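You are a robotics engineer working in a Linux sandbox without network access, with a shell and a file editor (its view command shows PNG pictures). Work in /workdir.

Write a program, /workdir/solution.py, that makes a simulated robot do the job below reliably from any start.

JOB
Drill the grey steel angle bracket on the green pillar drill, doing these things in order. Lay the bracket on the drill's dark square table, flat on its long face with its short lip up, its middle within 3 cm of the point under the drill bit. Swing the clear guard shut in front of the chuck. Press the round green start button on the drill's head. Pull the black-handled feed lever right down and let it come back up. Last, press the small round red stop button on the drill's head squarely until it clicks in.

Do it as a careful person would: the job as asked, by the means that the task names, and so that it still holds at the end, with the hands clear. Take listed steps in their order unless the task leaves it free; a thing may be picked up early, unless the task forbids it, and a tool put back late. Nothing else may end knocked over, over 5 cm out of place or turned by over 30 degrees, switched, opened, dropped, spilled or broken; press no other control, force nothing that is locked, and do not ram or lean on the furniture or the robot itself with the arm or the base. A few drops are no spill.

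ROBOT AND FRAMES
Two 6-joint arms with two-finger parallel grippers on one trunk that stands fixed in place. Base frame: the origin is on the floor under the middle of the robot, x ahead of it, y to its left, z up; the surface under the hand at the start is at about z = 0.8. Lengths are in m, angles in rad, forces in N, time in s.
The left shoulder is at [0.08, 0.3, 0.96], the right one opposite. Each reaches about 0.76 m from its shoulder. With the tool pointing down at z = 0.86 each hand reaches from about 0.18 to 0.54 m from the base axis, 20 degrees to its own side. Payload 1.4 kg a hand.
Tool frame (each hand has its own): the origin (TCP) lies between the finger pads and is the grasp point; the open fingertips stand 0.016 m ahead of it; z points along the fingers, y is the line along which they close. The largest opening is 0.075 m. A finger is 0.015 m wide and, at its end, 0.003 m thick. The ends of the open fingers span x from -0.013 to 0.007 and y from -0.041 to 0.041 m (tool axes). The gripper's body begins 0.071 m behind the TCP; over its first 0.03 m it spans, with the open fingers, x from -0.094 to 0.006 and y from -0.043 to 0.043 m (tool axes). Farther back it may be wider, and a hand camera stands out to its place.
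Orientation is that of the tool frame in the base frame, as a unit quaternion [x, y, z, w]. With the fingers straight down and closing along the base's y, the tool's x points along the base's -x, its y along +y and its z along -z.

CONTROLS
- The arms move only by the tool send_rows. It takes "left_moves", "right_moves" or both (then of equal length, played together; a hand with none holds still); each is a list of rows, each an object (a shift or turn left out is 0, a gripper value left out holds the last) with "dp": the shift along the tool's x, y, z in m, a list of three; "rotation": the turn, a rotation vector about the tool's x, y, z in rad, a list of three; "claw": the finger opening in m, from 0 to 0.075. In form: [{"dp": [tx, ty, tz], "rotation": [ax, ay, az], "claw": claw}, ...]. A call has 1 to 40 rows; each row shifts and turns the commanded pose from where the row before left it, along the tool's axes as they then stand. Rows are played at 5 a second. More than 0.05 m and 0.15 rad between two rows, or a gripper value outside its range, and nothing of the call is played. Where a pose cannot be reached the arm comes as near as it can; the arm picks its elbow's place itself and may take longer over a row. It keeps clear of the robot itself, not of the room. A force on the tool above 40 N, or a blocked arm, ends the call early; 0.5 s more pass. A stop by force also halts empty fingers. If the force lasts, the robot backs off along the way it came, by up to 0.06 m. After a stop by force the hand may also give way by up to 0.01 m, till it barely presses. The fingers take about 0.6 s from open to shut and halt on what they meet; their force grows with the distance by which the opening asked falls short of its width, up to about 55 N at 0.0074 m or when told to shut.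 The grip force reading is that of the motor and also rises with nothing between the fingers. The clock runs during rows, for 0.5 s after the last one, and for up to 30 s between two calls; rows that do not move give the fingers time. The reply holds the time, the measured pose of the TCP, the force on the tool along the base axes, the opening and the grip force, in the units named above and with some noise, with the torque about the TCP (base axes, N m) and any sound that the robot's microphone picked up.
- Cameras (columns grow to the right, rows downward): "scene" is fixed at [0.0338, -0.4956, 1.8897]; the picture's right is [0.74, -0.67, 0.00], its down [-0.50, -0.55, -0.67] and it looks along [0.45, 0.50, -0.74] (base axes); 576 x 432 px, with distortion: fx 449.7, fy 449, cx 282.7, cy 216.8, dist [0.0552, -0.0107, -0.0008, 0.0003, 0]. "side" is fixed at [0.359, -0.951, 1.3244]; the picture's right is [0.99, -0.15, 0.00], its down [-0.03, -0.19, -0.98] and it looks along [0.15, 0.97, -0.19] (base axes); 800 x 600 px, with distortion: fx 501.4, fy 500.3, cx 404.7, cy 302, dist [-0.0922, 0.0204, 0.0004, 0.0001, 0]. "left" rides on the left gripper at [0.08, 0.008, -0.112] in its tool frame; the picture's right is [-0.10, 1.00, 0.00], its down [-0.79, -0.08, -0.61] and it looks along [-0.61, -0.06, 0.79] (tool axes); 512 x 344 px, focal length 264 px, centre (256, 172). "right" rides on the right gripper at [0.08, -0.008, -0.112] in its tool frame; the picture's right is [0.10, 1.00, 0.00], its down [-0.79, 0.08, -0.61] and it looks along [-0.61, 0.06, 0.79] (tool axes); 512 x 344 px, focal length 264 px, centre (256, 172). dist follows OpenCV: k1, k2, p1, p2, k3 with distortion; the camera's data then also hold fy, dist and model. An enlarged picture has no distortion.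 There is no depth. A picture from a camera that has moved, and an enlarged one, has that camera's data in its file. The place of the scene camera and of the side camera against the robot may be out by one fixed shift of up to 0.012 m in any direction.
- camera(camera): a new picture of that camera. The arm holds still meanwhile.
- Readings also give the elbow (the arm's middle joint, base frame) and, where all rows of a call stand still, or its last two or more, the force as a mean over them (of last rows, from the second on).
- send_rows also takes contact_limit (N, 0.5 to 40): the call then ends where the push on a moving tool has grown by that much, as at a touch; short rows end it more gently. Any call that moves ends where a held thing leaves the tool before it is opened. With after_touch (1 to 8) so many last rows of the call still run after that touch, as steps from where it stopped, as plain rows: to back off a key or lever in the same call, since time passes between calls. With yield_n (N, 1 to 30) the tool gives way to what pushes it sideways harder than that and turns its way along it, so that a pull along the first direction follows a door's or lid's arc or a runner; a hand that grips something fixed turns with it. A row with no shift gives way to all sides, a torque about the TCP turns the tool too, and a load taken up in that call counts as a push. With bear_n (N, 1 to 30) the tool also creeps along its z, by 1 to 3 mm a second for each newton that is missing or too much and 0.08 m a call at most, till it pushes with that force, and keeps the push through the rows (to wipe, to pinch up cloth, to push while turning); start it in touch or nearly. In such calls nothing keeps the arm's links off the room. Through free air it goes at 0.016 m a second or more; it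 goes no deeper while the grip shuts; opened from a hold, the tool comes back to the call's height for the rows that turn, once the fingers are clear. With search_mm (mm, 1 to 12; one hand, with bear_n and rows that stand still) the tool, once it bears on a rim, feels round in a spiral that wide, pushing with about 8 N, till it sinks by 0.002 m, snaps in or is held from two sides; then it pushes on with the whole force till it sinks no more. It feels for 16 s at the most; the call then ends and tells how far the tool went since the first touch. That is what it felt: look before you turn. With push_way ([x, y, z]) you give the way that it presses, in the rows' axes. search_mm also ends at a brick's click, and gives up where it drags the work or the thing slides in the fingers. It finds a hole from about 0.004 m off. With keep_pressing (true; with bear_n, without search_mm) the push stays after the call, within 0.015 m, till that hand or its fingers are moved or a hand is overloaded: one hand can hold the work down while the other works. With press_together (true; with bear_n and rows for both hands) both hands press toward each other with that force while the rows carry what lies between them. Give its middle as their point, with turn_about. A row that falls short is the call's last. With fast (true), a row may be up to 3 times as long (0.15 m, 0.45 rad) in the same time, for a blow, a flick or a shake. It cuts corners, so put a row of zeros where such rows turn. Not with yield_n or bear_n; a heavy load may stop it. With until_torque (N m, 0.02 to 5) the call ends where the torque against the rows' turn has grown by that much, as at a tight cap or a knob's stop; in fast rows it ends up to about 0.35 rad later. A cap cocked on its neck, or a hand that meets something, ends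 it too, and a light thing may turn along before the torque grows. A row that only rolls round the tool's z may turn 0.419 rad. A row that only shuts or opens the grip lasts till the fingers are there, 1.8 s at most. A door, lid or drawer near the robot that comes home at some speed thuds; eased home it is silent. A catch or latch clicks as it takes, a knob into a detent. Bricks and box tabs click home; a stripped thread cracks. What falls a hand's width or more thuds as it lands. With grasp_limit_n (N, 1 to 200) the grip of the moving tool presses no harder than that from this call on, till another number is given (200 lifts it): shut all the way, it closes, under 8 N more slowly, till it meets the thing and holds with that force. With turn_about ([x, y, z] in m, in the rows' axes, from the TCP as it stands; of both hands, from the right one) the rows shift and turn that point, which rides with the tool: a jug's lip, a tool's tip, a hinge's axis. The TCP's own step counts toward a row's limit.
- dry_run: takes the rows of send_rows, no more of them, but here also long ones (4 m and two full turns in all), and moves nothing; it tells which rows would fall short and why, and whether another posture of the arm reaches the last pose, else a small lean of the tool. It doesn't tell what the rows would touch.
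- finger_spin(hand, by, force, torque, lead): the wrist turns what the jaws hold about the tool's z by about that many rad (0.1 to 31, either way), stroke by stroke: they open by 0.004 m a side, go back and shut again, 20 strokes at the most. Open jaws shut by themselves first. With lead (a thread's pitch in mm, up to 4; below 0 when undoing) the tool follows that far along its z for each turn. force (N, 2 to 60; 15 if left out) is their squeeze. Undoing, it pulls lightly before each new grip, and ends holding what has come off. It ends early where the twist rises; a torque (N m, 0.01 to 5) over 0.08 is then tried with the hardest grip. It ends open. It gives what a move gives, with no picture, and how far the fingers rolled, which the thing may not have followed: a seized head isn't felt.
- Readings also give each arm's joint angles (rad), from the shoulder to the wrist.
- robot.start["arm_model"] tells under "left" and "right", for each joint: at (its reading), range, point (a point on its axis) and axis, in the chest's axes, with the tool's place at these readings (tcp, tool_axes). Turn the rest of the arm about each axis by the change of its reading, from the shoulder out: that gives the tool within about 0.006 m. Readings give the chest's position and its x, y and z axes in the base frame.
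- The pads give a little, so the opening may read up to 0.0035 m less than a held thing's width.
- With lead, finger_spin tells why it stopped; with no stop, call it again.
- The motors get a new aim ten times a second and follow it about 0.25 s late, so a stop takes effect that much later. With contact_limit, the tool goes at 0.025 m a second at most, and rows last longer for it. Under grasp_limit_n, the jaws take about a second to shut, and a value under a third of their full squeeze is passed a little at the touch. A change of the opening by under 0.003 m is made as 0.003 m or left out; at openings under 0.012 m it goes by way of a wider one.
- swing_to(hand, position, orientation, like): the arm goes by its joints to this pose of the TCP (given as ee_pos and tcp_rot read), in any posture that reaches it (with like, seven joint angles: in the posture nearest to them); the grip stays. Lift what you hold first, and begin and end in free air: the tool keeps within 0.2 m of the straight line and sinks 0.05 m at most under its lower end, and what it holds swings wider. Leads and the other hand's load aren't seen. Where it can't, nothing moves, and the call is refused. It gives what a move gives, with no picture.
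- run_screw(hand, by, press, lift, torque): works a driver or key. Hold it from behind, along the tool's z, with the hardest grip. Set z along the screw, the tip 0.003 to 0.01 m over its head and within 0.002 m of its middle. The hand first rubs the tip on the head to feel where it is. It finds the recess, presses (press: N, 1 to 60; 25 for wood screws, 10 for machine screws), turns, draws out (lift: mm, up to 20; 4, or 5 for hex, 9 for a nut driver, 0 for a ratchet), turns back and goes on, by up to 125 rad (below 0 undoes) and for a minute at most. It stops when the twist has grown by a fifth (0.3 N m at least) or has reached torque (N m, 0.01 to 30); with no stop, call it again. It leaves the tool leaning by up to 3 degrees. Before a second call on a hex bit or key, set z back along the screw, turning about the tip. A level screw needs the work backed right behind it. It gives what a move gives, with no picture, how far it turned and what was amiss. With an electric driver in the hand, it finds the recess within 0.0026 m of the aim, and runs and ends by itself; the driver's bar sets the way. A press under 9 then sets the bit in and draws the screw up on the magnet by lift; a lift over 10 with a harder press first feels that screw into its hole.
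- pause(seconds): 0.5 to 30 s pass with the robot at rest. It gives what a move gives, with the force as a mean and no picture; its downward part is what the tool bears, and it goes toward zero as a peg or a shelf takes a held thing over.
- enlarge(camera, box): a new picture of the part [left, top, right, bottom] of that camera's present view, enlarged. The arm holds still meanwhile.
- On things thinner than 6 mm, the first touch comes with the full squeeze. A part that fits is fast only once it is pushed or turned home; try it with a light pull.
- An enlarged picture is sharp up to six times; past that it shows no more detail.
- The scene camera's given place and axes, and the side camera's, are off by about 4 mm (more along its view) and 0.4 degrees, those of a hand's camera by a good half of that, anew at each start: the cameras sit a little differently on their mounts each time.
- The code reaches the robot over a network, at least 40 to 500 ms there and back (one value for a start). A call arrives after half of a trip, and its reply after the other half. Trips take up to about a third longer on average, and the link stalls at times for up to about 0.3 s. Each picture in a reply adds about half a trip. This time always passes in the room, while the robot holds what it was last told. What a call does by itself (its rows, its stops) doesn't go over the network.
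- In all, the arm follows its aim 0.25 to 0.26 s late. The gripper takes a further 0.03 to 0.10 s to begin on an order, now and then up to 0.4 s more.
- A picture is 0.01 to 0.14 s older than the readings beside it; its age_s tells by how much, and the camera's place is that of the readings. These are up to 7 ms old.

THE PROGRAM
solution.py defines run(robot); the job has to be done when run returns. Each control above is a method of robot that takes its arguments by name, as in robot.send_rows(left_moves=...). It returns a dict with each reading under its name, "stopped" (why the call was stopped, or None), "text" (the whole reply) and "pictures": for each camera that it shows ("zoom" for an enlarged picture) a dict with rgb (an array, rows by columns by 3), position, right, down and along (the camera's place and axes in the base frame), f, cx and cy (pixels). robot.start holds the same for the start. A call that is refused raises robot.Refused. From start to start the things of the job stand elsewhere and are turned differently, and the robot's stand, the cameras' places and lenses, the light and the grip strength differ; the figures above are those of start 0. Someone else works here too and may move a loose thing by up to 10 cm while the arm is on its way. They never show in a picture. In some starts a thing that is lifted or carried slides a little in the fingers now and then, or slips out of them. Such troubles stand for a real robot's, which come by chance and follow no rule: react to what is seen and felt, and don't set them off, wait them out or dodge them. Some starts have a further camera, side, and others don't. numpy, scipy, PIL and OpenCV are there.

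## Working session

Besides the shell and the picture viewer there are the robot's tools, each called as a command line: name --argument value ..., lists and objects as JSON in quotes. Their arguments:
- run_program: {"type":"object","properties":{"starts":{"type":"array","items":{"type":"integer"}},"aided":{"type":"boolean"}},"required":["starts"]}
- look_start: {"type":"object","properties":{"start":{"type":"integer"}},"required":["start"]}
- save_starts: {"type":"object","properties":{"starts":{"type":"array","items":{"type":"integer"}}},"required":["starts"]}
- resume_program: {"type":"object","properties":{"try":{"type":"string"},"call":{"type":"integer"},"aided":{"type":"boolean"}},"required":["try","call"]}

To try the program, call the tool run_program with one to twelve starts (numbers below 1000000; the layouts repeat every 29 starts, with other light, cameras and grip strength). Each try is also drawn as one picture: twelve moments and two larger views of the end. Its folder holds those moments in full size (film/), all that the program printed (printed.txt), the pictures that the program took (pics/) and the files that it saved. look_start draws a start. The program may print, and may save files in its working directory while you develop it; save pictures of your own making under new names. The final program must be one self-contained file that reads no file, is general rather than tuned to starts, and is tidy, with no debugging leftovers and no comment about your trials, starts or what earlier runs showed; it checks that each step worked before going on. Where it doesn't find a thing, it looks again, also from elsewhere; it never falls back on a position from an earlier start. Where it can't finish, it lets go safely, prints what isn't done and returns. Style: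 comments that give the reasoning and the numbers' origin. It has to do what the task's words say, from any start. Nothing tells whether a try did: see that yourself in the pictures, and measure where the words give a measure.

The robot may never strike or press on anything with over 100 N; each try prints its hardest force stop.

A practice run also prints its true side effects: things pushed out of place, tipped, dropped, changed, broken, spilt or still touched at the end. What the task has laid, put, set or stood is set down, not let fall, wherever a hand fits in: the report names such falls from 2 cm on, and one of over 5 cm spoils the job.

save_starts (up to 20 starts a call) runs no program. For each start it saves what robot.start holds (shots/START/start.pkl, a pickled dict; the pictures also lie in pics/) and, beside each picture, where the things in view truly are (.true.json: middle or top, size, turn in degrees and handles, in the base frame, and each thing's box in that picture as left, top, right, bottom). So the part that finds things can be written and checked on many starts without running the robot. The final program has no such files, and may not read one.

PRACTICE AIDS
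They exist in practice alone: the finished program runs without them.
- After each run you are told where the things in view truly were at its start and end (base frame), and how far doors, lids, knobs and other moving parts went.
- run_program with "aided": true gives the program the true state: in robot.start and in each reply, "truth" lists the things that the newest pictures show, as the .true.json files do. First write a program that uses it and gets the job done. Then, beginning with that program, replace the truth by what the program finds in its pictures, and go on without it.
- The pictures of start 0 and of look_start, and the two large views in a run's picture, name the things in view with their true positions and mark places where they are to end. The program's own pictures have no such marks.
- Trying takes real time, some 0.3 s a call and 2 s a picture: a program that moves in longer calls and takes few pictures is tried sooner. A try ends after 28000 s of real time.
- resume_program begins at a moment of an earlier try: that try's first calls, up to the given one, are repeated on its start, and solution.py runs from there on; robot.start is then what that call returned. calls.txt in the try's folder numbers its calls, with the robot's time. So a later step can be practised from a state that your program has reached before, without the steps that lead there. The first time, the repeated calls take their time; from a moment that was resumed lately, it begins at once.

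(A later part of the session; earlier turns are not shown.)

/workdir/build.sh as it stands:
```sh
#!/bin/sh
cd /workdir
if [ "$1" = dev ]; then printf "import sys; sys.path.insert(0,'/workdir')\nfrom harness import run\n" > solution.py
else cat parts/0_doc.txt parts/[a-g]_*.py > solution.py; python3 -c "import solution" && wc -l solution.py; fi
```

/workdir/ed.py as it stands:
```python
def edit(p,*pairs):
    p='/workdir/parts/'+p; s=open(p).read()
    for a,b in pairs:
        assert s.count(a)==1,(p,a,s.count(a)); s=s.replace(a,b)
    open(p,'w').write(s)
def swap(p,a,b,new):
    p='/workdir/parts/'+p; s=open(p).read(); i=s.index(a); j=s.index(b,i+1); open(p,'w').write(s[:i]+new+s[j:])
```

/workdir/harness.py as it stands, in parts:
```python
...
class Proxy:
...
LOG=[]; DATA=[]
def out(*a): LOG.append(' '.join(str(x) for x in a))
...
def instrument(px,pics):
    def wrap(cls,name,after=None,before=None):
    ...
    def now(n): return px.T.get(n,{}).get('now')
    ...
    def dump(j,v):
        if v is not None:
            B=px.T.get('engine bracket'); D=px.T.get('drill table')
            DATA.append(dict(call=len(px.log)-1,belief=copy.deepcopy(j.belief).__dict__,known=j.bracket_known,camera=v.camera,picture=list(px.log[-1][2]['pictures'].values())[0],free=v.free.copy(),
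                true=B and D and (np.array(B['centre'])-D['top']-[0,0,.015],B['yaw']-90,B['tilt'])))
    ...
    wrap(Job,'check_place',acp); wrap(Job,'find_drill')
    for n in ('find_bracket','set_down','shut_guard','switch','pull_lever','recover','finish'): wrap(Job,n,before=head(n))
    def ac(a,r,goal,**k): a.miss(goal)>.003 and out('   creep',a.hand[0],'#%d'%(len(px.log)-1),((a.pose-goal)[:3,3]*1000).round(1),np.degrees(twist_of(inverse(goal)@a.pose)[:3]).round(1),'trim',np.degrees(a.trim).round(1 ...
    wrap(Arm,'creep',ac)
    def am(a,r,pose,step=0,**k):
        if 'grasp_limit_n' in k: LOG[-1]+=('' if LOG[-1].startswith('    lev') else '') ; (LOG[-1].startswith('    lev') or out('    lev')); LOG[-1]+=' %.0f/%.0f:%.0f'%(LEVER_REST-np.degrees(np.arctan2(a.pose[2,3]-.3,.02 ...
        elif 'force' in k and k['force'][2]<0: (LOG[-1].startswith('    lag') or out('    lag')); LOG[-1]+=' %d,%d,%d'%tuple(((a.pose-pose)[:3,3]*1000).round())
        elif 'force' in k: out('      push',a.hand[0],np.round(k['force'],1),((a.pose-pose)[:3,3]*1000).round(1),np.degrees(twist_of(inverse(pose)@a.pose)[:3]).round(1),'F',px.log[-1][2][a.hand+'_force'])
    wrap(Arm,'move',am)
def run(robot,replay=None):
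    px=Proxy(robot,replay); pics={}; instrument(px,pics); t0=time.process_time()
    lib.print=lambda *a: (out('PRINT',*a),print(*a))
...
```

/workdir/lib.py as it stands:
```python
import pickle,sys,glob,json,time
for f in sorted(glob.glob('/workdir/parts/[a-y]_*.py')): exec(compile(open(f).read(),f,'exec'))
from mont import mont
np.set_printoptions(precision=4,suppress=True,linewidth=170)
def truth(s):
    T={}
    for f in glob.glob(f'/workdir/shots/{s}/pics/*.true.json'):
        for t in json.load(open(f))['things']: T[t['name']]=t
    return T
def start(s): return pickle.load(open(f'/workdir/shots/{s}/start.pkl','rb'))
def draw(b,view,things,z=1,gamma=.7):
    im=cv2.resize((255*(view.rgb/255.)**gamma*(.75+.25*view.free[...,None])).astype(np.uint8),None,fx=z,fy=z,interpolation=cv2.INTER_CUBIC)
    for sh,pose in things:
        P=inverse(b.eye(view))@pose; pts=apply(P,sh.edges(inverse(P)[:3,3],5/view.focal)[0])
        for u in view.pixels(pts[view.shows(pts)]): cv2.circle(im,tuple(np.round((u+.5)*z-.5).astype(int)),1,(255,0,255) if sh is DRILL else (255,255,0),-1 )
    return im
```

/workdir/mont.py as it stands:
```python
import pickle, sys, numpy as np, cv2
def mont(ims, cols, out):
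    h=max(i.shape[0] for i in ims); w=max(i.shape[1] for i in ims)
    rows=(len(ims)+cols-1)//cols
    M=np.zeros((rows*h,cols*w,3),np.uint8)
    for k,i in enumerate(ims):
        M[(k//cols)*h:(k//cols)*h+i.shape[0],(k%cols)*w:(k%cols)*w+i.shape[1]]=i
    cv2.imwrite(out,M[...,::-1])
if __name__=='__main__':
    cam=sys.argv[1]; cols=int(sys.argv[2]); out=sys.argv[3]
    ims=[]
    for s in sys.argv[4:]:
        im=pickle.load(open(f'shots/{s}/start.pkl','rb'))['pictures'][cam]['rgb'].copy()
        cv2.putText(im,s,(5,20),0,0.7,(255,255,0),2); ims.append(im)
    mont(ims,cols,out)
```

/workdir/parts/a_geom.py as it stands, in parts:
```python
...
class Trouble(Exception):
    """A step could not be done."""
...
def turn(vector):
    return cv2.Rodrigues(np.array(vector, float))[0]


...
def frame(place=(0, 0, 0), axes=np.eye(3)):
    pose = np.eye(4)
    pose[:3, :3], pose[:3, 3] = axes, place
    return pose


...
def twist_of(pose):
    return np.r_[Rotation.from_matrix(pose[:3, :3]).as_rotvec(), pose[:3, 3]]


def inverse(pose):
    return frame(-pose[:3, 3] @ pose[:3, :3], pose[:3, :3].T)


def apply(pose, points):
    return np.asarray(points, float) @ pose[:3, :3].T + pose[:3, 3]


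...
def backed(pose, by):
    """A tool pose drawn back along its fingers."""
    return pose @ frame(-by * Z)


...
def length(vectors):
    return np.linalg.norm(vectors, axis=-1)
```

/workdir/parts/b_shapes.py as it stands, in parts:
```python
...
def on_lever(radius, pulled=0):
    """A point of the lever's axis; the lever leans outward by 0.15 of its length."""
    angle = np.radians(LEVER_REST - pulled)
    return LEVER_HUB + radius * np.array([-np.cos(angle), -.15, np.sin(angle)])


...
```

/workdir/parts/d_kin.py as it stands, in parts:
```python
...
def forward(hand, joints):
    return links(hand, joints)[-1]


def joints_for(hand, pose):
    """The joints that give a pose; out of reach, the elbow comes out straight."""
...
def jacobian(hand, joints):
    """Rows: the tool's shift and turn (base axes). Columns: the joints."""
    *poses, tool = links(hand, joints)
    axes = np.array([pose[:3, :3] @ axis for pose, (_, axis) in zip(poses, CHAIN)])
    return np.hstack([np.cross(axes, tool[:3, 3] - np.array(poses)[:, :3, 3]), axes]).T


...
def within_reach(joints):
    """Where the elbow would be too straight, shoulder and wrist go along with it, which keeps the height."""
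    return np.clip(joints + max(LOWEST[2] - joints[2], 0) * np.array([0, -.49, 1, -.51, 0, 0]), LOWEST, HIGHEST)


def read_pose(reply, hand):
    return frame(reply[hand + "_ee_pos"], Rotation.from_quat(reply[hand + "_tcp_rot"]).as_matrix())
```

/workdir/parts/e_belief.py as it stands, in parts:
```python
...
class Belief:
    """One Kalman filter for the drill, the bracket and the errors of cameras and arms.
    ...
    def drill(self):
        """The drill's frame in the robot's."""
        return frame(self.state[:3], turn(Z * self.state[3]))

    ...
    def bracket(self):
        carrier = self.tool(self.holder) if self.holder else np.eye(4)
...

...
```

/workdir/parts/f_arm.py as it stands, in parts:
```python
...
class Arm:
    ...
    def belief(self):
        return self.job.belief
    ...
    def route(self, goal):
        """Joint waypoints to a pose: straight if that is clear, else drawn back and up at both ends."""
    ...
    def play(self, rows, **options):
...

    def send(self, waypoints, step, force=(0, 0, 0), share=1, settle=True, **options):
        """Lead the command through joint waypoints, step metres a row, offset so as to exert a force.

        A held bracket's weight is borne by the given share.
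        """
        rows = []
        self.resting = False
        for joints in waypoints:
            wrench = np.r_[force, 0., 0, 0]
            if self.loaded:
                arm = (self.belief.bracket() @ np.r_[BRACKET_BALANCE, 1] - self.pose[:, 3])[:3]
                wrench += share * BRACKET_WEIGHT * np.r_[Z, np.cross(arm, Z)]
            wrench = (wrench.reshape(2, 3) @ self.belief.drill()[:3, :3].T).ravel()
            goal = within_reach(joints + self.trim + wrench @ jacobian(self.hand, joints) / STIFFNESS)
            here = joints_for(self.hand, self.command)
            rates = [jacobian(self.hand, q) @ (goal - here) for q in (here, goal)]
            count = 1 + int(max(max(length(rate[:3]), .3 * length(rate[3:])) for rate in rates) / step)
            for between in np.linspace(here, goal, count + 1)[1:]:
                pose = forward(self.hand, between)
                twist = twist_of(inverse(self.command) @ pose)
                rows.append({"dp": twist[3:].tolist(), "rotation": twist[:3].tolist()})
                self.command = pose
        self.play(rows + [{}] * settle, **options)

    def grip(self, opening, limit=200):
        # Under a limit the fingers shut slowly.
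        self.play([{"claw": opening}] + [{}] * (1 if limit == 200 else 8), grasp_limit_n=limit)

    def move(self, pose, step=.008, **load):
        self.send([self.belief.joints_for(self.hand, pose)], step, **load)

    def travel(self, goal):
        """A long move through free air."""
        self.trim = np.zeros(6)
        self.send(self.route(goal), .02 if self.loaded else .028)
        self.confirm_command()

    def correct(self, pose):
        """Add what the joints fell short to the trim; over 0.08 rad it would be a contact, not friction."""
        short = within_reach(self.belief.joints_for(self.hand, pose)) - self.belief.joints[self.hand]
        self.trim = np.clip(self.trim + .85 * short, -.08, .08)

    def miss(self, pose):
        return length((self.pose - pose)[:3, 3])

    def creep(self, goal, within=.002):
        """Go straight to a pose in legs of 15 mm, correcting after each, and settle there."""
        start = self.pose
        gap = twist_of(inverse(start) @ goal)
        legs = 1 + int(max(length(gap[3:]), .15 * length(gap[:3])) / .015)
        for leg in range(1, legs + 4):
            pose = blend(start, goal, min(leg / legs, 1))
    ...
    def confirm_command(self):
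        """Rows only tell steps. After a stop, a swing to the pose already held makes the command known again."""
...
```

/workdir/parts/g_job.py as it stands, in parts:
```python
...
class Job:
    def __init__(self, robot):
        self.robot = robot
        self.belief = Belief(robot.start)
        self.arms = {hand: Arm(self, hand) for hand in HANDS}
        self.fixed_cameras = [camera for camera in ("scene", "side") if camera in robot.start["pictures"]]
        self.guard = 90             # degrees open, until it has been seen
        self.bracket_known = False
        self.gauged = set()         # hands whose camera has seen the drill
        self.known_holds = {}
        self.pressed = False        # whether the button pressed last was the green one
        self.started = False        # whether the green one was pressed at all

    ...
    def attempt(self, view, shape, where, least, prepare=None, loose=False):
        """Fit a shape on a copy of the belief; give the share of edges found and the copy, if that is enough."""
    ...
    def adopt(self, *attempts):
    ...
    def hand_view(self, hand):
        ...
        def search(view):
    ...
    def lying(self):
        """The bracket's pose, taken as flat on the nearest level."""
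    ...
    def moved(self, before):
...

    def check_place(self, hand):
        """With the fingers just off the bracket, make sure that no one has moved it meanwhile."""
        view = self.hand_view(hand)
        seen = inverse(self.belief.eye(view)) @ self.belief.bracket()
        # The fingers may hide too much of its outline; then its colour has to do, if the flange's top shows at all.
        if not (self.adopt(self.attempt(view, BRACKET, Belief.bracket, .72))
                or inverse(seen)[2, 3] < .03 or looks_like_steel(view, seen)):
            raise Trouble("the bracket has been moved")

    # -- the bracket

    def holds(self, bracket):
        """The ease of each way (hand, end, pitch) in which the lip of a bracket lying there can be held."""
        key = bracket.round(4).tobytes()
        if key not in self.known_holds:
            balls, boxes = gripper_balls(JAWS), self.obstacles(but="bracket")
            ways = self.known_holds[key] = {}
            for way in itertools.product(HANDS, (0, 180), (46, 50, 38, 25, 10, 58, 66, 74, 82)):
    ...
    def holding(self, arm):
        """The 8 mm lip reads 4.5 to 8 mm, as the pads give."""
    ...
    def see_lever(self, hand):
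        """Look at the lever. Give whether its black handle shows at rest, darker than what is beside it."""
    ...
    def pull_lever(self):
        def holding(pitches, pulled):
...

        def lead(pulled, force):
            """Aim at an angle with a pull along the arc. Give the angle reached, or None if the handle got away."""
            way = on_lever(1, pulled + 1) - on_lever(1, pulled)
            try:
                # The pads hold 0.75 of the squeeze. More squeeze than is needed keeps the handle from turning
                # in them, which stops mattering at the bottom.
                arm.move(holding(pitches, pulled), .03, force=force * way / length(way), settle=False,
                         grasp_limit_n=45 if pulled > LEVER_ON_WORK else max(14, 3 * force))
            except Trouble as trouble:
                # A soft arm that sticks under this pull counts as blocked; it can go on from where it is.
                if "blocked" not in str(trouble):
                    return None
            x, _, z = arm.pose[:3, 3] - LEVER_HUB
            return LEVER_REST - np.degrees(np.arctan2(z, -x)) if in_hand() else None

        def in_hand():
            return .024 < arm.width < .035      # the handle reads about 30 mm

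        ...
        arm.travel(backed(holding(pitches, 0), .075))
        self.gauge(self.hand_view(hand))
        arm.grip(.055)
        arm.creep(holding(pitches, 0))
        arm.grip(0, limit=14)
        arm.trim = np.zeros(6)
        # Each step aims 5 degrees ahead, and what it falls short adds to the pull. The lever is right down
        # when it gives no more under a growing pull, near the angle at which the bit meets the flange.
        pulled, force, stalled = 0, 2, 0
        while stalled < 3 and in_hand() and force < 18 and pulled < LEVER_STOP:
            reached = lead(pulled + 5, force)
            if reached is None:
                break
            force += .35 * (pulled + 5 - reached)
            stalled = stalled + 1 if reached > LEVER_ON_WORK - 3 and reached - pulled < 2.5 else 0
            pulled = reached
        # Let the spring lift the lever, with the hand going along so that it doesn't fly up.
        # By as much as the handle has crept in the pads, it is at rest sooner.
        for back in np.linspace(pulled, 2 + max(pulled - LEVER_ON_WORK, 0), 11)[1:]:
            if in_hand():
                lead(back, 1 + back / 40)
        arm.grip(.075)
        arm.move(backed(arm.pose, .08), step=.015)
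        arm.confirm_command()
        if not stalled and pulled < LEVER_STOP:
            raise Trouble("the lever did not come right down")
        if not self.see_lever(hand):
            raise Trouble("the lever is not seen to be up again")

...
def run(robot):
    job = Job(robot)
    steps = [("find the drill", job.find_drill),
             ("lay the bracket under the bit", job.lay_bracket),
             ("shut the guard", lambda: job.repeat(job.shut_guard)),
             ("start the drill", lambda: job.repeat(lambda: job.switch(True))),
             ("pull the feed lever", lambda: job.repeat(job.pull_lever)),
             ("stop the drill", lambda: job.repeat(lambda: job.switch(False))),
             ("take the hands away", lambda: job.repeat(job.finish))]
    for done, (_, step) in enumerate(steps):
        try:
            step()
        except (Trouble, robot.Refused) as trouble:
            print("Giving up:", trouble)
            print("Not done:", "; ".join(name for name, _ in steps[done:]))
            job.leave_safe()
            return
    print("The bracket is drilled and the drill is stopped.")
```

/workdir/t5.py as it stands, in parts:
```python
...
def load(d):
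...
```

```bash
cd /workdir && cat > t6.py <<'EOF'
from lib import *
for f in sorted(glob.glob('runs/*/calls.pkl')):
    try: L=pickle.load(open(f,'rb'))
    except Exception: continue
    if not isinstance(L[0],tuple): continue
    for i,(n,k,o) in enumerate(L):
        if 'block' in str(o.get('stopped')): print(f[5:-10],i,len(k.get('right_moves') or k.get('left_moves') or []),k.get('grasp_limit_n'),o['stopped'][:230])
EOF
python3 t6.py; sed -n 137,150p runs/025_start87/calls.txt | tr '\n' ';'
```

```text
009_start6 122 2 None stopped in row 2 (right hand): the arm was blocked (hand on something outside); the commanded pose is now the measured one
009_start6 152 2 None stopped in row 2 (right hand): the arm was blocked (hand on something outside); the commanded pose is now the measured one
009_start6 172 4 None stopped in row 4 (right hand): the arm was blocked (hand on something outside); the commanded pose is now the measured one
010_start6 57 5 None stopped in row 5 (right hand): the arm was blocked (hand on something outside); the commanded pose is now the measured one
011_start6 187 1 None stopped in row 1 (right hand): the arm was blocked (hand on something outside); the commanded pose is now the measured one
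012_start6 115 1 19.462444372381754 stopped in row 1 (right hand): the arm was blocked (hand on something outside); the commanded pose is now the measured one
012_start6 116 7 23.398212169129106 stopped in row 7 (right hand): the arm was blocked (hand on something outside); the commanded pose is now the measured one
012_start6 117 5 23.76766637675683 stopped in row 5 (right hand): the arm was blocked (hand on something outside); the commanded pose is now the measured one
017_start3 25 2 None stopped in row 2 (right hand): the arm was blocked (hand on something outside); the commanded pose is now the measured one
017_start3 38 7 None stopped in row 7 (right hand): the arm was blocked (hand on something outside); the commanded pose is now the measured one
017_start3 51 7 None stopped in row 7 (right hand): the arm was blocked (hand on something outside); the commanded pose is now the measured one
017_start3 64 9 None stopped in row 9 (right hand): the arm was blocked (hand on something outside); the commanded pose is now the measured one
019_start3 47 1 None stopped in row 1 (right hand): the arm was blocked (hand on something outside); the commanded pose is now the measured one
019_start3 103 1 None stopped in row 1 (right hand): the arm was blocked (hand on something outside); the commanded pose is now the measured one
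019_start3 133 1 None stopped in row 1 (right hand): the arm was blocked (hand on something outside); the commanded pose is now the measured one
137 261.2 s send_rows;138 262.2 s send_rows;139 263.5 s send_rows;140 264.5 s send_rows;141 266.1 s send_rows;142 267.9 s send_rows;143 269.5 s send_rows;144 270.6 s send_rows;145 271.6 s send_rows;146 272.7 s send_rows;147 273.8 s send_rows;148 275.4 s send_rows;149 277.0 s send_rows;150 278.1 s send_rows;
```

```bash
cd /workdir && cat > solution.py <<'EOF'
import numpy as np
def run(robot):
    print(robot.start['text'][:700], robot.start['stopped'])
EOF
```

```text
(no output)
```

resume_program --try "024_start87" --call 159 --aided true

```text
start 87: the program ran to its end; ended at 315 s after 0 calls; force stops 0; side effects: drill feed is still touched; picture: runs/027_start87/film.png
truly, at the start (base frame, m): engine bracket middle [0.699, -0.256, 0.815], turned 90.0 degrees; drill table top [0.65, 0.05, 0.92], turned -90.0 degrees; chuck guard middle [0.633, 0.167, 1.076], turned to 90.0 degrees (shut 0.0, open 100.0); pillar drill start button middle [0.576, 0.078, 1.25], slid to -0.0 (shut 0.0, open 0.004); drill feed lever middle [0.591, -0.039, 1.305], turned to -0.0 degrees (shut 0.0, open 100.0); pillar drill stop button middle [0.576, 0.022, 1.25], slid to -0.0 (shut 0.0, open 0.004); wire wheel start button middle [0.581, -0.56, 0.86], slid to -0.0 (shut 0.0, open 0.004); hand tools drawer middle [0.603, -0.15, 0.659], slid to 0.0 (shut 0.0, open 0.359); wire wheel stop button middle [0.581, -0.615, 0.86], slid to -0.0 (shut 0.0, open 0.004); drill chuck middle [0.65, 0.05, 1.069], turned to 0.0 degrees (shut 0.0, open 360.0); pressed parts bin middle [0.67, 0.62, 0.84], turned -90.0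 degrees; drill quill middle [0.65, 0.05, 1.143], slid to -0.0 (shut 0.0, open 0.08)
truly, at the end (base frame, m): engine bracket middle [0.644, 0.049, 0.935], turned 90.0 degrees; drill table top [0.65, 0.05, 0.92], turned -90.0 degrees; chuck guard middle [0.614, 0.064, 1.076], turned to -0.0 degrees (shut 0.0, open 100.0); pillar drill start button middle [0.576, 0.078, 1.25], slid to -0.0 (shut 0.0, open 0.004); drill feed lever middle [0.56, -0.039, 1.182], turned to 66.0 degrees (shut 0.0, open 100.0); pillar drill stop button middle [0.576, 0.022, 1.25], slid to -0.0 (shut 0.0, open 0.004); drill quill middle [0.65, 0.05, 1.09], slid to 0.0528 (shut 0.0, open 0.08); drill chuck middle [0.65, 0.05, 1.017], turned to 207748.0 degrees (shut 0.0, open 360.0)
truly, parts that move: chuck guard turns from 0 (shut) to 100 (open) degrees: 90 at the start, -0 to 90 on the way, -0 at the end; pillar drill start button slides from 0 (shut) to 4 (open) mm: -0 at the start, -0 to 4 on the way, -0 at the end; drill feed lever turns from 0 (shut) to 100 (open) degrees: -0 at the start, -0 to 67.5 on the way, 66 at the end; pillar drill stop button slides from 0 (shut) to 4 (open) mm: -0 at the start, -0 to -0 on the way, -0 at the end; wire wheel start button slides from 0 (shut) to 4 (open) mm: -0 at the start, -0 to -0 on the way, -0 at the end; hand tools drawer slides from 0 (shut) to 359 (open) mm: 0 at the start, 0 to 0 on the way, 0 at the end; wire wheel stop button slides from 0 (shut) to 4 (open) mm: -0 at the start, -0 to -0 on the way, -0 at the end; drill chuck turns from 0 (shut) to 360 (open) degrees: 0 at the start, 0 to 207748 on the way, 207748 at the end
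time: 315.3
left_ee_pos: [0.334, 0.4133, 1.0958]
left_tcp_rot: [-0.025, 0.874, -0.031, 0.484]
left_force: [-0.2, 0.6, 0.1]
left_torque: [-0.04, 0.03, 0.02]
left_gripper_width: 0.075
left_grip_force: 0.0
left_joint angles: [-0.661, -0.476, 0.0, 1.993, 0.735, 0.995, -0.325]
left_elbow: [-0.0202, 0.2378, 1.195]
right_ee_pos: [0.5222, -0.0465, 1.1463]
right_tcp_rot: [-0.065, 0.577, 0.071, 0.811]
right_force: [-4.9, -0.2, -0.6]
right_torque: [0.25, 0.03, -0.37]
right_gripper_width: 0.0299
right_grip_force: 32.5
right_joint angles: [0.644, 0.199, 0.0, 2.07, -1.063, 1.99, -0.178]
right_elbow: [0.1179, -0.2572, 1.2188]
right joints allow a turn about the tool's z of: [2.094, -1.745]
chest position:  stopped in row 6 (right hand): the arm was blocked (hand on something outside); the commanded pose is now the measured one
```

```bash
cd /workdir && cat > t6.py <<'EOF'
from lib import *
import re
R=[]
for f in sorted(glob.glob('runs/*/calls.pkl')):
    try: L=pickle.load(open(f,'rb'))
    except Exception: continue
    if not isinstance(L[0],tuple): continue
    C={h:read_pose(L[0][2],h) for h in HANDS}; M=dict(C); t=0
    for i,(n,k,o) in enumerate(L):
        if 'right_ee_pos' not in o: t=o.get('time',t); continue
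        for h in HANDS:
            m=k.get(h+'_moves'); T=read_pose(o,h)
            if n=='swing_to' and k['hand']==h: C[h]=frame(k['position'],Rotation.from_quat(k['orientation']).as_matrix())
            if m:
                st=o['stopped'] or ''; row=re.search(r'row (\d+)',st); c0=C[h]
                for r in m[:int(row.group(1))] if row else m: C[h]=C[h]@frame(r.get('dp',(0,0,0)),turn(r.get('rotation',(0,0,0))))
                lag=twist_of(inverse(T)@C[h]); lag0=twist_of(inverse(M[h])@c0); mv=twist_of(inverse(M[h])@T); cm=twist_of(inverse(c0)@C[h])
                R.append(('B' if 'block' in st else 'S' if st else '-',f[5:-10],i,len(m),length(lag0[3:]),length(lag[3:]),length(lag[:3]),length(mv[3:]),length(cm[3:]),o['time']-t,np.abs(joints_for(h,T)-joints_for(h,C[h])),o[h+'_force']))
                if st: C[h]=T
            M[h]=T
        t=o['time']
def pr(r): print(r[0],r[1],r[2],'rows',r[3],'lag0 %.0f lag %.0f rot %.2f moved %.0f cmd %.0f dt %.1f'%(r[4]*1e3,r[5]*1e3,r[6],r[7]*1e3,r[8]*1e3,r[9]),r[10].round(2))
for r in R:
    if r[0]=='B': pr(r)
print()
for r in sorted([r for r in R if r[0]=='-' and r[5]>.06 and r[7]<.004],key=lambda r:-r[5])[:30]: pr(r)
pickle.dump(R,open('lagdata.pkl','wb'))
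EOF
python3 t6.py
```

```text
B 009_start6 122 rows 2 lag0 134 lag 159 rot 0.53 moved 15 cmd 9 dt 1.6 [0.03 0.12 0.02 0.38 0.05 0.02]
B 009_start6 152 rows 2 lag0 148 lag 176 rot 0.58 moved 18 cmd 11 dt 1.6 [0.04 0.14 0.02 0.41 0.05 0.02]
B 009_start6 172 rows 4 lag0 90 lag 103 rot 0.32 moved 16 cmd 29 dt 2.0 [0.02 0.07 0.04 0.21 0.01 0.01]
B 010_start6 57 rows 5 lag0 73 lag 114 rot 0.37 moved 3 cmd 38 dt 2.7 [0.01 0.04 0.06 0.27 0.01 0.04]
B 011_start6 187 rows 1 lag0 92 lag 120 rot 0.39 moved 16 cmd 14 dt 1.4 [0.02 0.07 0.05 0.28 0.   0.01]
B 012_start6 115 rows 1 lag0 96 lag 116 rot 0.59 moved 4 cmd 18 dt 1.9 [0.13 0.   0.05 0.59 0.39 0.12]
B 012_start6 116 rows 7 lag0 0 lag 119 rot 0.41 moved 15 cmd 133 dt 3.2 [0.02 0.05 0.06 0.28 0.08 0.1 ]
B 012_start6 117 rows 5 lag0 0 lag 113 rot 0.39 moved 27 cmd 140 dt 2.8 [0.01 0.07 0.04 0.27 0.04 0.09]
B 017_start3 25 rows 2 lag0 82 lag 111 rot 0.31 moved 14 cmd 34 dt 1.5 [0.   0.06 0.06 0.18 0.03 0.03]
B 017_start3 38 rows 7 lag0 6 lag 124 rot 0.34 moved 2 cmd 120 dt 2.5 [0.   0.09 0.04 0.21 0.04 0.04]
B 017_start3 51 rows 7 lag0 7 lag 123 rot 0.34 moved 4 cmd 119 dt 2.5 [0.   0.09 0.03 0.21 0.04 0.04]
B 017_start3 64 rows 9 lag0 5 lag 156 rot 0.43 moved 6 cmd 156 dt 2.9 [0.   0.11 0.04 0.28 0.05 0.04]
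B 019_start3 47 rows 1 lag0 82 lag 120 rot 0.31 moved 9 cmd 29 dt 1.4 [0.   0.08 0.05 0.18 0.03 0.04]
B 019_start3 103 rows 1 lag0 62 lag 101 rot 0.25 moved 8 cmd 32 dt 1.3 [0.   0.07 0.04 0.14 0.03 0.03]
B 019_start3 133 rows 1 lag0 92 lag 130 rot 0.34 moved 8 cmd 30 dt 1.3 [0.   0.09 0.06 0.19 0.03 0.03]

- 009_start6 151 rows 2 lag0 140 lag 148 rot 0.47 moved 1 cmd 9 dt 1.1 [0.04 0.12 0.04 0.3  0.03 0.01]
- 009_start6 150 rows 2 lag0 133 lag 140 rot 0.45 moved 4 cmd 10 dt 1.2 [0.03 0.1  0.04 0.3  0.03 0.01]
- 009_start6 121 rows 2 lag0 126 lag 134 rot 0.43 moved 4 cmd 11 dt 1.1 [0.03 0.1  0.03 0.29 0.03 0.01]
- 009_start6 149 rows 2 lag0 124 lag 133 rot 0.42 moved 3 cmd 11 dt 1.1 [0.03 0.1  0.03 0.28 0.02 0.01]
- 009_start6 120 rows 2 lag0 118 lag 126 rot 0.40 moved 3 cmd 9 dt 1.0 [0.03 0.1  0.03 0.27 0.03 0.01]
- 009_start6 148 rows 2 lag0 116 lag 124 rot 0.40 moved 3 cmd 10 dt 1.2 [0.03 0.1  0.03 0.27 0.02 0.01]
- 025_start87 147 rows 1 lag0 103 lag 117 rot 0.37 moved 1 cmd 15 dt 1.1 [0.04 0.09 0.02 0.26 0.03 0.02]
- 009_start6 147 rows 2 lag0 108 lag 116 rot 0.36 moved 4 cmd 10 dt 1.1 [0.03 0.09 0.03 0.24 0.02 0.  ]
- 022_start22 165 rows 1 lag0 98 lag 112 rot 0.38 moved 1 cmd 15 dt 1.3 [0.04 0.08 0.02 0.27 0.03 0.01]
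- 009_start6 117 rows 3 lag0 92 lag 103 rot 0.32 moved 3 cmd 14 dt 1.3 [0.02 0.09 0.02 0.21 0.02 0.  ]
- 025_start87 146 rows 1 lag0 89 lag 103 rot 0.32 moved 1 cmd 15 dt 1.1 [0.04 0.08 0.01 0.23 0.03 0.02]
- 013_start6 128 rows 1 lag0 87 lag 101 rot 0.34 moved 1 cmd 15 dt 1.5 [0.02 0.07 0.01 0.26 0.03 0.  ]
- 014_start17 148 rows 1 lag0 86 lag 100 rot 0.31 moved 3 cmd 16 dt 0.8 [0.03 0.08 0.   0.23 0.03 0.01]
- 022_start24 138 rows 1 lag0 86 lag 100 rot 0.33 moved 1 cmd 15 dt 1.1 [0.03 0.08 0.   0.24 0.03 0.01]
- 009_start6 145 rows 3 lag0 87 lag 99 rot 0.31 moved 2 cmd 15 dt 1.4 [0.02 0.09 0.03 0.19 0.01 0.  ]
- 022_start22 164 rows 1 lag0 85 lag 98 rot 0.33 moved 1 cmd 14 dt 1.3 [0.04 0.07 0.01 0.24 0.02 0.01]
- 021_start1 203 rows 1 lag0 79 lag 93 rot 0.30 moved 1 cmd 15 dt 1.4 [0.03 0.08 0.01 0.23 0.01 0.  ]
- 009_start6 116 rows 3 lag0 81 lag 92 rot 0.29 moved 1 cmd 12 dt 1.3 [0.02 0.08 0.02 0.18 0.01 0.  ]
- 019_start3 132 rows 1 lag0 63 lag 92 rot 0.23 moved 2 cmd 31 dt 0.9 [0.   0.07 0.05 0.11 0.02 0.02]
- 014_start10 140 rows 1 lag0 77 lag 89 rot 0.29 moved 3 cmd 14 dt 1.3 [0.03 0.07 0.02 0.19 0.03 0.02]
- 025_start87 145 rows 1 lag0 79 lag 89 rot 0.27 moved 3 cmd 13 dt 1.0 [0.03 0.07 0.01 0.18 0.03 0.02]
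- 013_start6 127 rows 1 lag0 75 lag 87 rot 0.29 moved 2 cmd 14 dt 1.4 [0.02 0.06 0.01 0.21 0.02 0.  ]
- 014_start17 147 rows 1 lag0 73 lag 86 rot 0.27 moved 2 cmd 15 dt 1.3 [0.03 0.07 0.01 0.2  0.02 0.01]
- 022_start24 137 rows 1 lag0 73 lag 86 rot 0.28 moved 2 cmd 15 dt 1.5 [0.03 0.07 0.   0.2  0.02 0.  ]
- 022_start22 163 rows 1 lag0 75 lag 85 rot 0.28 moved 3 cmd 13 dt 0.9 [0.03 0.06 0.01 0.2  0.02 0.01]
- 019_start3 46 rows 1 lag0 55 lag 82 rot 0.21 moved 2 cmd 29 dt 0.8 [0.   0.06 0.04 0.11 0.02 0.02]
- 009_start6 115 rows 2 lag0 77 lag 81 rot 0.24 moved 3 cmd 10 dt 1.1 [0.02 0.07 0.03 0.15 0.01 0.01]
- 021_start1 202 rows 1 lag0 67 lag 79 rot 0.25 moved 3 cmd 15 dt 1.2 [0.03 0.07 0.01 0.19 0.   0.  ]
- 014_start10 139 rows 1 lag0 66 lag 77 rot 0.25 moved 3 cmd 14 dt 1.4 [0.03 0.06 0.01 0.17 0.02 0.02]
- 015_start3 215 rows 3 lag0 73 lag 75 rot 0.22 moved 4 cmd 11 dt 1.2 [0.   0.05 0.03 0.14 0.03 0.02]
```

```bash
cd /workdir && grep -h -B1 "   place" runs/02[0-5]*/dev.txt | grep -v '^--' | sed 's/0\././g' | paste - - | awk '{$1="";$2="";print}' | cut -c1-170
```

```text
  push right at [-.034 -.036] 2cm to (-.048 -.171 -.120 y14) p44 r0 place [.95] (-.059 -.172 -.119 y-0) true (-.058 -.172 -.120 y0 t0)
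  push right at [.034 .021] 5cm to (-.086 -.189 -.120 y35) p44 r45 place [.95] (-.047 -.170 -.119 y12) true (-.048 -.169 -.120 y13 t0)
  push right at [.034 .008] 7cm to (-.161 -.208 -.120 y22) p44 r0 place [.98] (-.099 -.182 -.120 y22) true (-.096 -.182 -.120 y22 t0)
  carry ('right', 0, 74) (-.008 .000 .000 y0) place [.99] (-.166 -.211 -.119 y25) true (-.161 -.209 -.120 y25 t0)
  push right at [.034 .008] 7cm to (.027 -.231 -.120 y-0) p56 r90 place [.99] (.097 -.231 -.119 y-0) true (.098 -.229 -.120 y0 t0)
  carry ('right', 0, 50) (-.068 .000 .000 y20) place [.98] (.027 -.229 -.120 y-0) true (.028 -.228 -.120 y0 t0)
  carry ('right', 0, 74) (-.008 .000 .000 y0) place [.99] (-.067 .000 .001 y20) true (-.066 .000 .000 y20 t0)
  push right at [.034 .021] 4cm to (-.173 -.170 -.120 y18) p56 r90 place [.97] (-.147 -.167 -.119 y-0) true (-.141 -.165 -.120 y0 t0)
  carry ('right', 0, 74) (-.008 .000 .000 y0) place [.95] (-.185 -.164 -.120 y2) true (-.181 -.162 -.120 y3 t0)
  push right at [ .034 -.036] 3cm to (.097 -.172 -.120 y-21) p61 r90 place [1.0] (.116 -.167 -.119 y-0) true (.112 -.170 -.120 y0 t0)
  push right at [-.034 -.036] 2cm to (.122 -.171 -.120 y15) p50 r90 place [1.0] (.114 -.168 -.119 y-0) true (.112 -.170 -.120 y0 t0)
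  push right at [ .034 -.036] 2cm to (.102 -.171 -.120 y-14) p66 r90 place [1.0] (.111 -.171 -.119 y-0) true (.112 -.170 -.120 y0 t0)
  push right at [ .034 -.036] 2cm to (.100 -.171 -.120 y-17) p70 r90 place [1.0] (.109 -.171 -.119 y-3) true (.110 -.171 -.120 y-3 t0)
  push right at [ .034 -.02 ] 2cm to (.096 -.171 -.120 y-17) p70 r90 place [.99] (.109 -.171 -.119 y-3) true (.111 -.171 -.120 y-3 t0)
  push right at [ .034 -.005] 2cm to (.091 -.170 -.120 y-12) p66 r90 place [1.0] (.110 -.171 -.119 y-3) true (.111 -.170 -.120 y-2 t0)
  carry ('right', 0, 50) (-.058 -.035 .000 y20) place [.99] (.049 -.306 -.119 y0) true (.049 -.306 -.120 y0 t0)
  carry ('left', 0, 74) (-.008 .000 .000 y0) place [.94] (-.057 -.035 .000 y19) true (-.056 -.035 .000 y19 t0)
```

```bash
cd /workdir && cat ed.py && python3 - <<'EOF'
from ed import *
swap('f_arm.py','    def send(self, waypoints','    def grip(self','''    def rows_to(self, joints, step, force=(0, 0, 0), share=1):
        """Rows of step metres that lead the command to a posture, offset so as to exert a force.

        A held bracket's weight is borne by the given share.
        """
        wrench = np.r_[force, 0., 0, 0]
        if self.loaded:
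            lever = apply(self.belief.bracket(), BRACKET_BALANCE) - self.pose[:3, 3]
            wrench += share * BRACKET_WEIGHT * np.r_[Z, np.cross(lever, Z)]
        wrench = (wrench.reshape(2, 3) @ self.belief.drill()[:3, :3].T).ravel()
        goal = within_reach(joints + self.trim + wrench @ jacobian(self.hand, joints) / STIFFNESS)
        here = joints_for(self.hand, self.command)
        rates = [jacobian(self.hand, q) @ (goal - here) for q in (here, goal)]
        count = 1 + int(max(max(length(rate[:3]), .3 * length(rate[3:])) for rate in rates) / step)
        rows = []
        for between in np.linspace(here, goal, count + 1)[1:]:
            pose = forward(self.hand, between)
            twist = twist_of(inverse(self.command) @ pose)
            rows.append({"dp": twist[3:].tolist(), "rotation": twist[:3].tolist()})
            self.command, self.resting = pose, False
        return rows

''')
swap('f_arm.py','    def move(self, pose','    def correct(','''    def move(self, pose, step=.008, **load):
        self.play(self.rows_to(self.belief.joints_for(self.hand, pose), step, **load) + [{}])

    def tug(self, pose, force, squeeze):
        """Pull what is gripped toward a pose.

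        A call that ends with the hand some 9 cm behind its command counts as blocked, and that is only
        about 10 N on these soft joints. So whatever is over 6 N is let off again within the call.
        """
        joints = self.belief.joints_for(self.hand, pose)
        rows = self.rows_to(joints, .03, force)
        if length(force) > 6:
            rows += [{}] * 2 + self.rows_to(joints, .03, 6 * force / length(force))
        self.play(rows, grasp_limit_n=squeeze)

    def travel(self, goal):
        """A long move through free air."""
        self.trim = np.zeros(6)
        step = .02 if self.loaded else .028
        self.play([row for joints in self.route(goal) for row in self.rows_to(joints, step)] + [{}])
        self.confirm_command()

''')
swap('g_job.py','        def lead(pulled, force):','        def in_hand','''        def lead(pulled, force):
            """Aim at an angle with a pull along the arc. Give the angle reached, or None if the handle got away."""
            way = on_lever(1, pulled + 1) - on_lever(1, pulled)
            # The pads hold 0.75 of the squeeze. More squeeze than is needed keeps the handle from turning
            # in them, which stops mattering at the bottom.
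            squeeze = 45 if pulled > LEVER_ON_WORK else max(14, 3 * force)
            try:
                arm.tug(holding(pitches, pulled), force * way / length(way), squeeze)
            except Trouble as trouble:
                # A soft arm that merely sticks may count as blocked; it can go on from where it is.
                if "blocked" not in str(trouble):
                    return None
            x, _, z = arm.pose[:3, 3] - LEVER_HUB
            return LEVER_REST - np.degrees(np.arctan2(z, -x)) if in_hand() else None

''')
swap('g_job.py','        pulled, force, stalled = 0, 2, 0','        if not self.see_lever(hand):\n            raise Trouble("the lever is not','''        pulled, force, stalled = 0, 2, 0
        while stalled < 3 and in_hand() and force < 18 and pulled < LEVER_STOP:
            reached = lead(pulled + 5, force)
            if reached is None:
                break
            force += .35 * (pulled + 5 - reached)
            stalled = stalled + 1 if reached > LEVER_ON_WORK - 3 and reached - pulled < 1.5 else 0
            pulled = reached
        # Let the spring lift the lever, with the hand going along so that it doesn't fly up. The fingers
        # open 12 degrees short of the top, where they are still well clear of the belt cover.
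        for back in np.linspace(pulled, min(pulled, 12 + max(pulled - LEVER_ON_WORK, 0)), 10)[1:]:
            if in_hand():
                lead(back, 1 + back / 40)
        arm.grip(.06)
        arm.move(backed(arm.pose, .08), step=.015)
        arm.confirm_command()
        arm.grip(.075)
        if stalled < 2 and pulled < LEVER_STOP:
            raise Trouble("the lever did not come right down")
''')
swap('g_job.py','    def check_place(self, hand):','    # -- the bracket','''    def check_place(self, hand):
        """With the fingers just off the bracket, make sure that no one has moved it meanwhile."""
        if self.adopt(self.attempt(self.hand_view(hand), BRACKET, Belief.bracket, .72)):
            return
        # If it was missed here before and then found here after all, it merely shows badly from this pose.
        if self.missed_at is None or self.moved(self.missed_at) > .012:
            self.missed_at = self.lying()
            raise Trouble("the bracket seems to have been moved")

''')
edit('g_job.py',('''        self.known_holds = {}
        self.pressed''','''        self.missed_at = None       # where the bracket was last looked for in vain
        self.known_holds = {}
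        self.pressed'''),
('''             ("start the drill",''','''             ("make sure that the bracket is still under the bit", job.lay_bracket),
             ("start the drill",'''))
edit('../harness.py',("""        if 'grasp_limit_n' in k: LOG[-1]+=('' if LOG[-1].startswith('    lev') else '') ; (LOG[-1].startswith('    lev') or out('    lev')); LOG[-1]+=' %.0f/%.0f:%.0f'%(LEVER_REST-np.degrees(np.arctan2(a.pose[2,3]-.3,.02-a.pose[0,3])),now('drill feed lever') or 0,length(k['force']))
        elif""","        if"),
("    wrap(Arm,'move',am)","""    wrap(Arm,'move',am)
    def at(a,r,pose,force,sq): (LOG[-1].startswith('    lev') or out('    lev')); LOG[-1]+=' %.0f/%.0f:%.0f'%(LEVER_REST-np.degrees(np.arctan2(a.pose[2,3]-.3,.02-a.pose[0,3])),now('drill feed lever') or 0,length(force))
    wrap(Arm,'tug',at)"""))
EOF
grep -n "\.send(" parts/*.py; ./build.sh dev; python3 -c "import harness"
```

```text
def edit(p,*pairs):
    p='/workdir/parts/'+p; s=open(p).read()
    for a,b in pairs:
        assert s.count(a)==1,(p,a,s.count(a)); s=s.replace(a,b)
    open(p,'w').write(s)
def swap(p,a,b,new):
    p='/workdir/parts/'+p; s=open(p).read(); i=s.index(a); j=s.index(b,i+1); open(p,'w').write(s[:i]+new+s[j:])
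```

run_program --starts '[0,9,11,14]' --aided true

```text
start 0: the program ran to its end; ended at 304 s after 187 calls; force stops 0; side effects: none; picture: runs/028_start0/film.png
truly, at the start (base frame, m): engine bracket middle [0.699, -0.256, 0.815], turned 90.0 degrees; drill table top [0.65, 0.05, 0.92], turned -90.0 degrees; chuck guard middle [0.633, 0.167, 1.076], turned to 90.0 degrees (shut 0.0, open 100.0); pillar drill start button middle [0.576, 0.078, 1.25], slid to -0.0 (shut 0.0, open 0.004); drill feed lever middle [0.591, -0.039, 1.305], turned to -0.0 degrees (shut 0.0, open 100.0); pillar drill stop button middle [0.576, 0.022, 1.25], slid to -0.0 (shut 0.0, open 0.004); wire wheel start button middle [0.581, -0.56, 0.86], slid to -0.0 (shut 0.0, open 0.004); hand tools drawer middle [0.603, -0.15, 0.659], slid to 0.0 (shut 0.0, open 0.359); drill chuck middle [0.65, 0.05, 1.069], turned to 0.0 degrees (shut 0.0, open 360.0); pressed parts bin middle [0.67, 0.62, 0.84], turned -90.0 degrees; drill quill middle [0.65, 0.05, 1.143], slid to -0.0 (shut 0.0, open 0.08)
truly, at the end (base frame, m): engine bracket middle [0.643, 0.049, 0.935], turned 90.0 degrees; drill table top [0.65, 0.05, 0.92], turned -90.0 degrees; chuck guard middle [0.614, 0.064, 1.076], turned to 0.0 degrees (shut 0.0, open 100.0); pillar drill start button middle [0.576, 0.078, 1.25], slid to -0.0 (shut 0.0, open 0.004); drill feed lever middle [0.591, -0.039, 1.305], turned to -0.0 degrees (shut 0.0, open 100.0); pillar drill stop button middle [0.576, 0.022, 1.25], slid to -0.0 (shut 0.0, open 0.004); wire wheel start button middle [0.581, -0.56, 0.86], slid to -0.0 (shut 0.0, open 0.004)
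truly, parts that move: chuck guard turns from 0 (shut) to 100 (open) degrees: 90 at the start, 0 to 90 on the way, 0 at the end; pillar drill start button slides from 0 (shut) to 4 (open) mm: -0 at the start, -0 to 4 on the way, -0 at the end; drill feed lever turns from 0 (shut) to 100 (open) degrees: -0 at the start, -0 to 80.1 on the way, -0 at the end; pillar drill stop button slides from 0 (shut) to 4 (open) mm: -0 at the start, -0 to 3.8 on the way, -0 at the end; wire wheel start button slides from 0 (shut) to 4 (open) mm: -0 at the start, -0 to -0 on the way, -0 at the end; hand tools drawer slides from 0 (shut) to 359 (open) mm: 0 at the start, 0 to 0 on the way, 0 at the end; drill chuck turns from 0 (shut) to 360 (open) degrees: 0 at the start, 0 to 310836 on the way, 310836 at the end; drill quill slides from 0 (shut) to 80 (open) mm: -0 at the start, -0 to 64.1 on the way, -0 at the end
The bracket is drilled and the drill is stopped.
calls 188 t 303.9 cpu 18

start 9: the program ran to its end; ended at 274 s after 173 calls; force stops 0; side effects: none; picture: runs/028_start9/film.png
truly, at the start (base frame, m): engine bracket middle [0.554, -0.177, 0.815], turned 90.0 degrees; drill table top [0.65, 0.05, 0.92], turned -90.0 degrees; chuck guard middle [0.633, 0.167, 1.076], turned to 90.0 degrees (shut 0.0, open 100.0); pillar drill start button middle [0.576, 0.078, 1.25], slid to -0.0 (shut 0.0, open 0.004); drill feed lever middle [0.591, -0.039, 1.305], turned to -0.0 degrees (shut 0.0, open 100.0); pillar drill stop button middle [0.576, 0.022, 1.25], slid to -0.0 (shut 0.0, open 0.004); wire wheel start button middle [0.581, -0.56, 0.86], slid to -0.0 (shut 0.0, open 0.004); hand tools drawer middle [0.603, -0.15, 0.659], slid to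 0.0 (shut 0.0, open 0.359); wire wheel stop button middle [0.581, -0.615, 0.86], slid to -0.0 (shut 0.0, open 0.004); drill chuck middle [0.65, 0.05, 1.069], turned to 0.0 degrees (shut 0.0, open 360.0); pressed parts bin middle [0.67, 0.62, 0.84], turned -90.0 degrees; drill quill middle [0.65, 0.05, 1.143], slid to -0.0 (shut 0.0, open 0.08)
truly, at the end (base frame, m): engine bracket middle [0.642, 0.05, 0.935], turned 90.0 degrees; drill table top [0.65, 0.05, 0.92], turned -90.0 degrees; chuck guard middle [0.614, 0.064, 1.076], turned to -0.0 degrees (shut 0.0, open 100.0); pillar drill start button middle [0.576, 0.078, 1.25], slid to -0.0 (shut 0.0, open 0.004); drill feed lever middle [0.591, -0.039, 1.305], turned to -0.0 degrees (shut 0.0, open 100.0); pillar drill stop button middle [0.576, 0.022, 1.25], slid to -0.0 (shut 0.0, open 0.004); wire wheel start button middle [0.581, -0.56, 0.86], slid to -0.0 (shut 0.0, open 0.004); wire wheel stop button middle [0.581, -0.615, 0.86], slid to -0.0 (shut 0.0, open 0.004)
truly, parts that move: chuck guard turns from 0 (shut) to 100 (open) degrees: 90 at the start, -0 to 90 on the way, -0 at the end; pillar drill start button slides from 0 (shut) to 4 (open) mm: -0 at the start, -0 to 4 on the way, -0 at the end; drill feed lever turns from 0 (shut) to 100 (open) degrees: -0 at the start, -0 to 80.1 on the way, -0 at the end; pillar drill stop button slides from 0 (shut) to 4 (open) mm: -0 at the start, -0 to 3.3 on the way, -0 at the end; wire wheel start button slides from 0 (shut) to 4 (open) mm: -0 at the start, -0 to -0 on the way, -0 at the end; hand tools drawer slides from 0 (shut) to 359 (open) mm: 0 at the start, 0 to 0 on the way, 0 at the end; wire wheel stop button slides from 0 (shut) to 4 (open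) mm: -0 at the start, -0 to -0 on the way, -0 at the end; drill chuck turns from 0 (shut) to 360 (open) degrees: 0 at the start, 0 to 304352 on the way, 304352 at the end
The bracket is drilled and the drill is stopped.
calls 174 t 274.3 cpu 19

start 11: the program ran to its end; ended at 294 s after 179 calls; force stops 0; side effects: none; picture: runs/028_start11/film.png
truly, at the start (base frame, m): engine bracket middle [0.671, -0.208, 0.815], turned 90.0 degrees; drill table top [0.7, 0.0, 0.92], turned -90.0 degrees; chuck guard middle [0.683, 0.117, 1.076], turned to 90.0 degrees (shut 0.0, open 100.0); pillar drill start button middle [0.626, 0.028, 1.25], slid to -0.0 (shut 0.0, open 0.004); drill feed lever middle [0.641, -0.089, 1.305], turned to -0.0 degrees (shut 0.0, open 100.0); pillar drill stop button middle [0.626, -0.028, 1.25], slid to -0.0 (shut 0.0, open 0.004); hand tools drawer middle [0.653, -0.2, 0.659], slid to 0.0 (shut 0.0, open 0.359); pressed parts bin middle [0.72, 0.57, 0.84], turned -90.0 degrees
truly, at the end (base frame, m): engine bracket middle [0.692, 0.0, 0.935], turned 89.0 degrees; drill table top [0.7, 0.0, 0.92], turned -90.0 degrees; chuck guard middle [0.664, 0.014, 1.076], turned to 0.0 degrees (shut 0.0, open 100.0); pillar drill start button middle [0.626, 0.028, 1.25], slid to -0.0 (shut 0.0, open 0.004); drill feed lever middle [0.641, -0.089, 1.305], turned to -0.0 degrees (shut 0.0, open 100.0); pillar drill stop button middle [0.626, -0.028, 1.25], slid to -0.0 (shut 0.0, open 0.004); wire wheel start button middle [0.631, -0.61, 0.86], slid to -0.0 (shut 0.0, open 0.004)
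truly, parts that move: chuck guard turns from 0 (shut) to 100 (open) degrees: 90 at the start, 0 to 90 on the way, 0 at the end; pillar drill start button slides from 0 (shut) to 4 (open) mm: -0 at the start, -0 to 4 on the way, -0 at the end; drill feed lever turns from 0 (shut) to 100 (open) degrees: -0 at the start, -0 to 80.1 on the way, -0 at the end; pillar drill stop button slides from 0 (shut) to 4 (open) mm: -0 at the start, -0 to 3.8 on the way, -0 at the end; hand tools drawer slides from 0 (shut) to 359 (open) mm: 0 at the start, 0 to 0 on the way, 0 at the end; drill chuck turns from 0 (shut) to 360 (open) degrees: 0 at the start, 0 to 292545 on the way, 292545 at the end; drill quill slides from 0 (shut) to 80 (open) mm: -0 at the start, -0 to 64.1 on the way, -0 at the end; wire wheel start button slides from 0 (shut) to 4 (open) mm: -0 at the start, -0 to -0 on the way, -0 at the end
The bracket is drilled and the drill is stopped.
calls 180 t 293.9 cpu 18

start 14: the program ran to its end; ended at 317 s after 184 calls; force stops 0; side effects: none; picture: runs/028_start14/film.png
truly, at the start (base frame, m): engine bracket middle [0.576, -0.243, 0.815], turned 90.0 degrees; drill table top [0.7, 0.0, 0.92], turned -90.0 degrees; chuck guard middle [0.683, 0.117, 1.076], turned to 90.0 degrees (shut 0.0, open 100.0); pillar drill start button middle [0.626, 0.028, 1.25], slid to -0.0 (shut 0.0, open 0.004); drill feed lever middle [0.641, -0.089, 1.305], turned to -0.0 degrees (shut 0.0, open 100.0); pillar drill stop button middle [0.626, -0.028, 1.25], slid to -0.0 (shut 0.0, open 0.004); hand tools drawer middle [0.653, -0.2, 0.659], slid to 0.0 (shut 0.0, open 0.359); wire wheel start button middle [0.631, -0.61, 0.86], slid to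 -0.0 (shut 0.0, open 0.004); pressed parts bin middle [0.72, 0.57, 0.84], turned -90.0 degrees
truly, at the end (base frame, m): engine bracket middle [0.691, -0.001, 0.935], turned 90.0 degrees; drill table top [0.7, 0.0, 0.92], turned -90.0 degrees; chuck guard middle [0.664, 0.014, 1.076], turned to 0.0 degrees (shut 0.0, open 100.0); pillar drill start button middle [0.626, 0.028, 1.25], slid to -0.0 (shut 0.0, open 0.004); drill feed lever middle [0.641, -0.089, 1.305], turned to -0.0 degrees (shut 0.0, open 100.0); pillar drill stop button middle [0.626, -0.028, 1.25], slid to -0.0 (shut 0.0, open 0.004); wire wheel start button middle [0.631, -0.61, 0.86], slid to -0.0 (shut 0.0, open 0.004)
truly, parts that move: chuck guard turns from 0 (shut) to 100 (open) degrees: 90 at the start, 0 to 90 on the way, 0 at the end; pillar drill start button slides from 0 (shut) to 4 (open) mm: -0 at the start, -0 to 4 on the way, -0 at the end; drill feed lever turns from 0 (shut) to 100 (open) degrees: -0 at the start, -0 to 80.1 on the way, -0 at the end; pillar drill stop button slides from 0 (shut) to 4 (open) mm: -0 at the start, -0 to 4 on the way, -0 at the end; hand tools drawer slides from 0 (shut) to 359 (open) mm: 0 at the start, 0 to 0 on the way, 0 at the end; wire wheel start button slides from 0 (shut) to 4 (open) mm: -0 at the start, -0 to -0 on the way, -0 at the end; drill chuck turns from 0 (shut) to 360 (open) degrees: 0 at the start, 0 to 340321 on the way, 340321 at the end; drill quill slides from 0 (shut) to 80 (open) mm: -0 at the start, -0 to 64.1 on the way, -0 at the end
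The bracket is drilled and the drill is stopped.
calls 185 t 316.7 cpu 23
```

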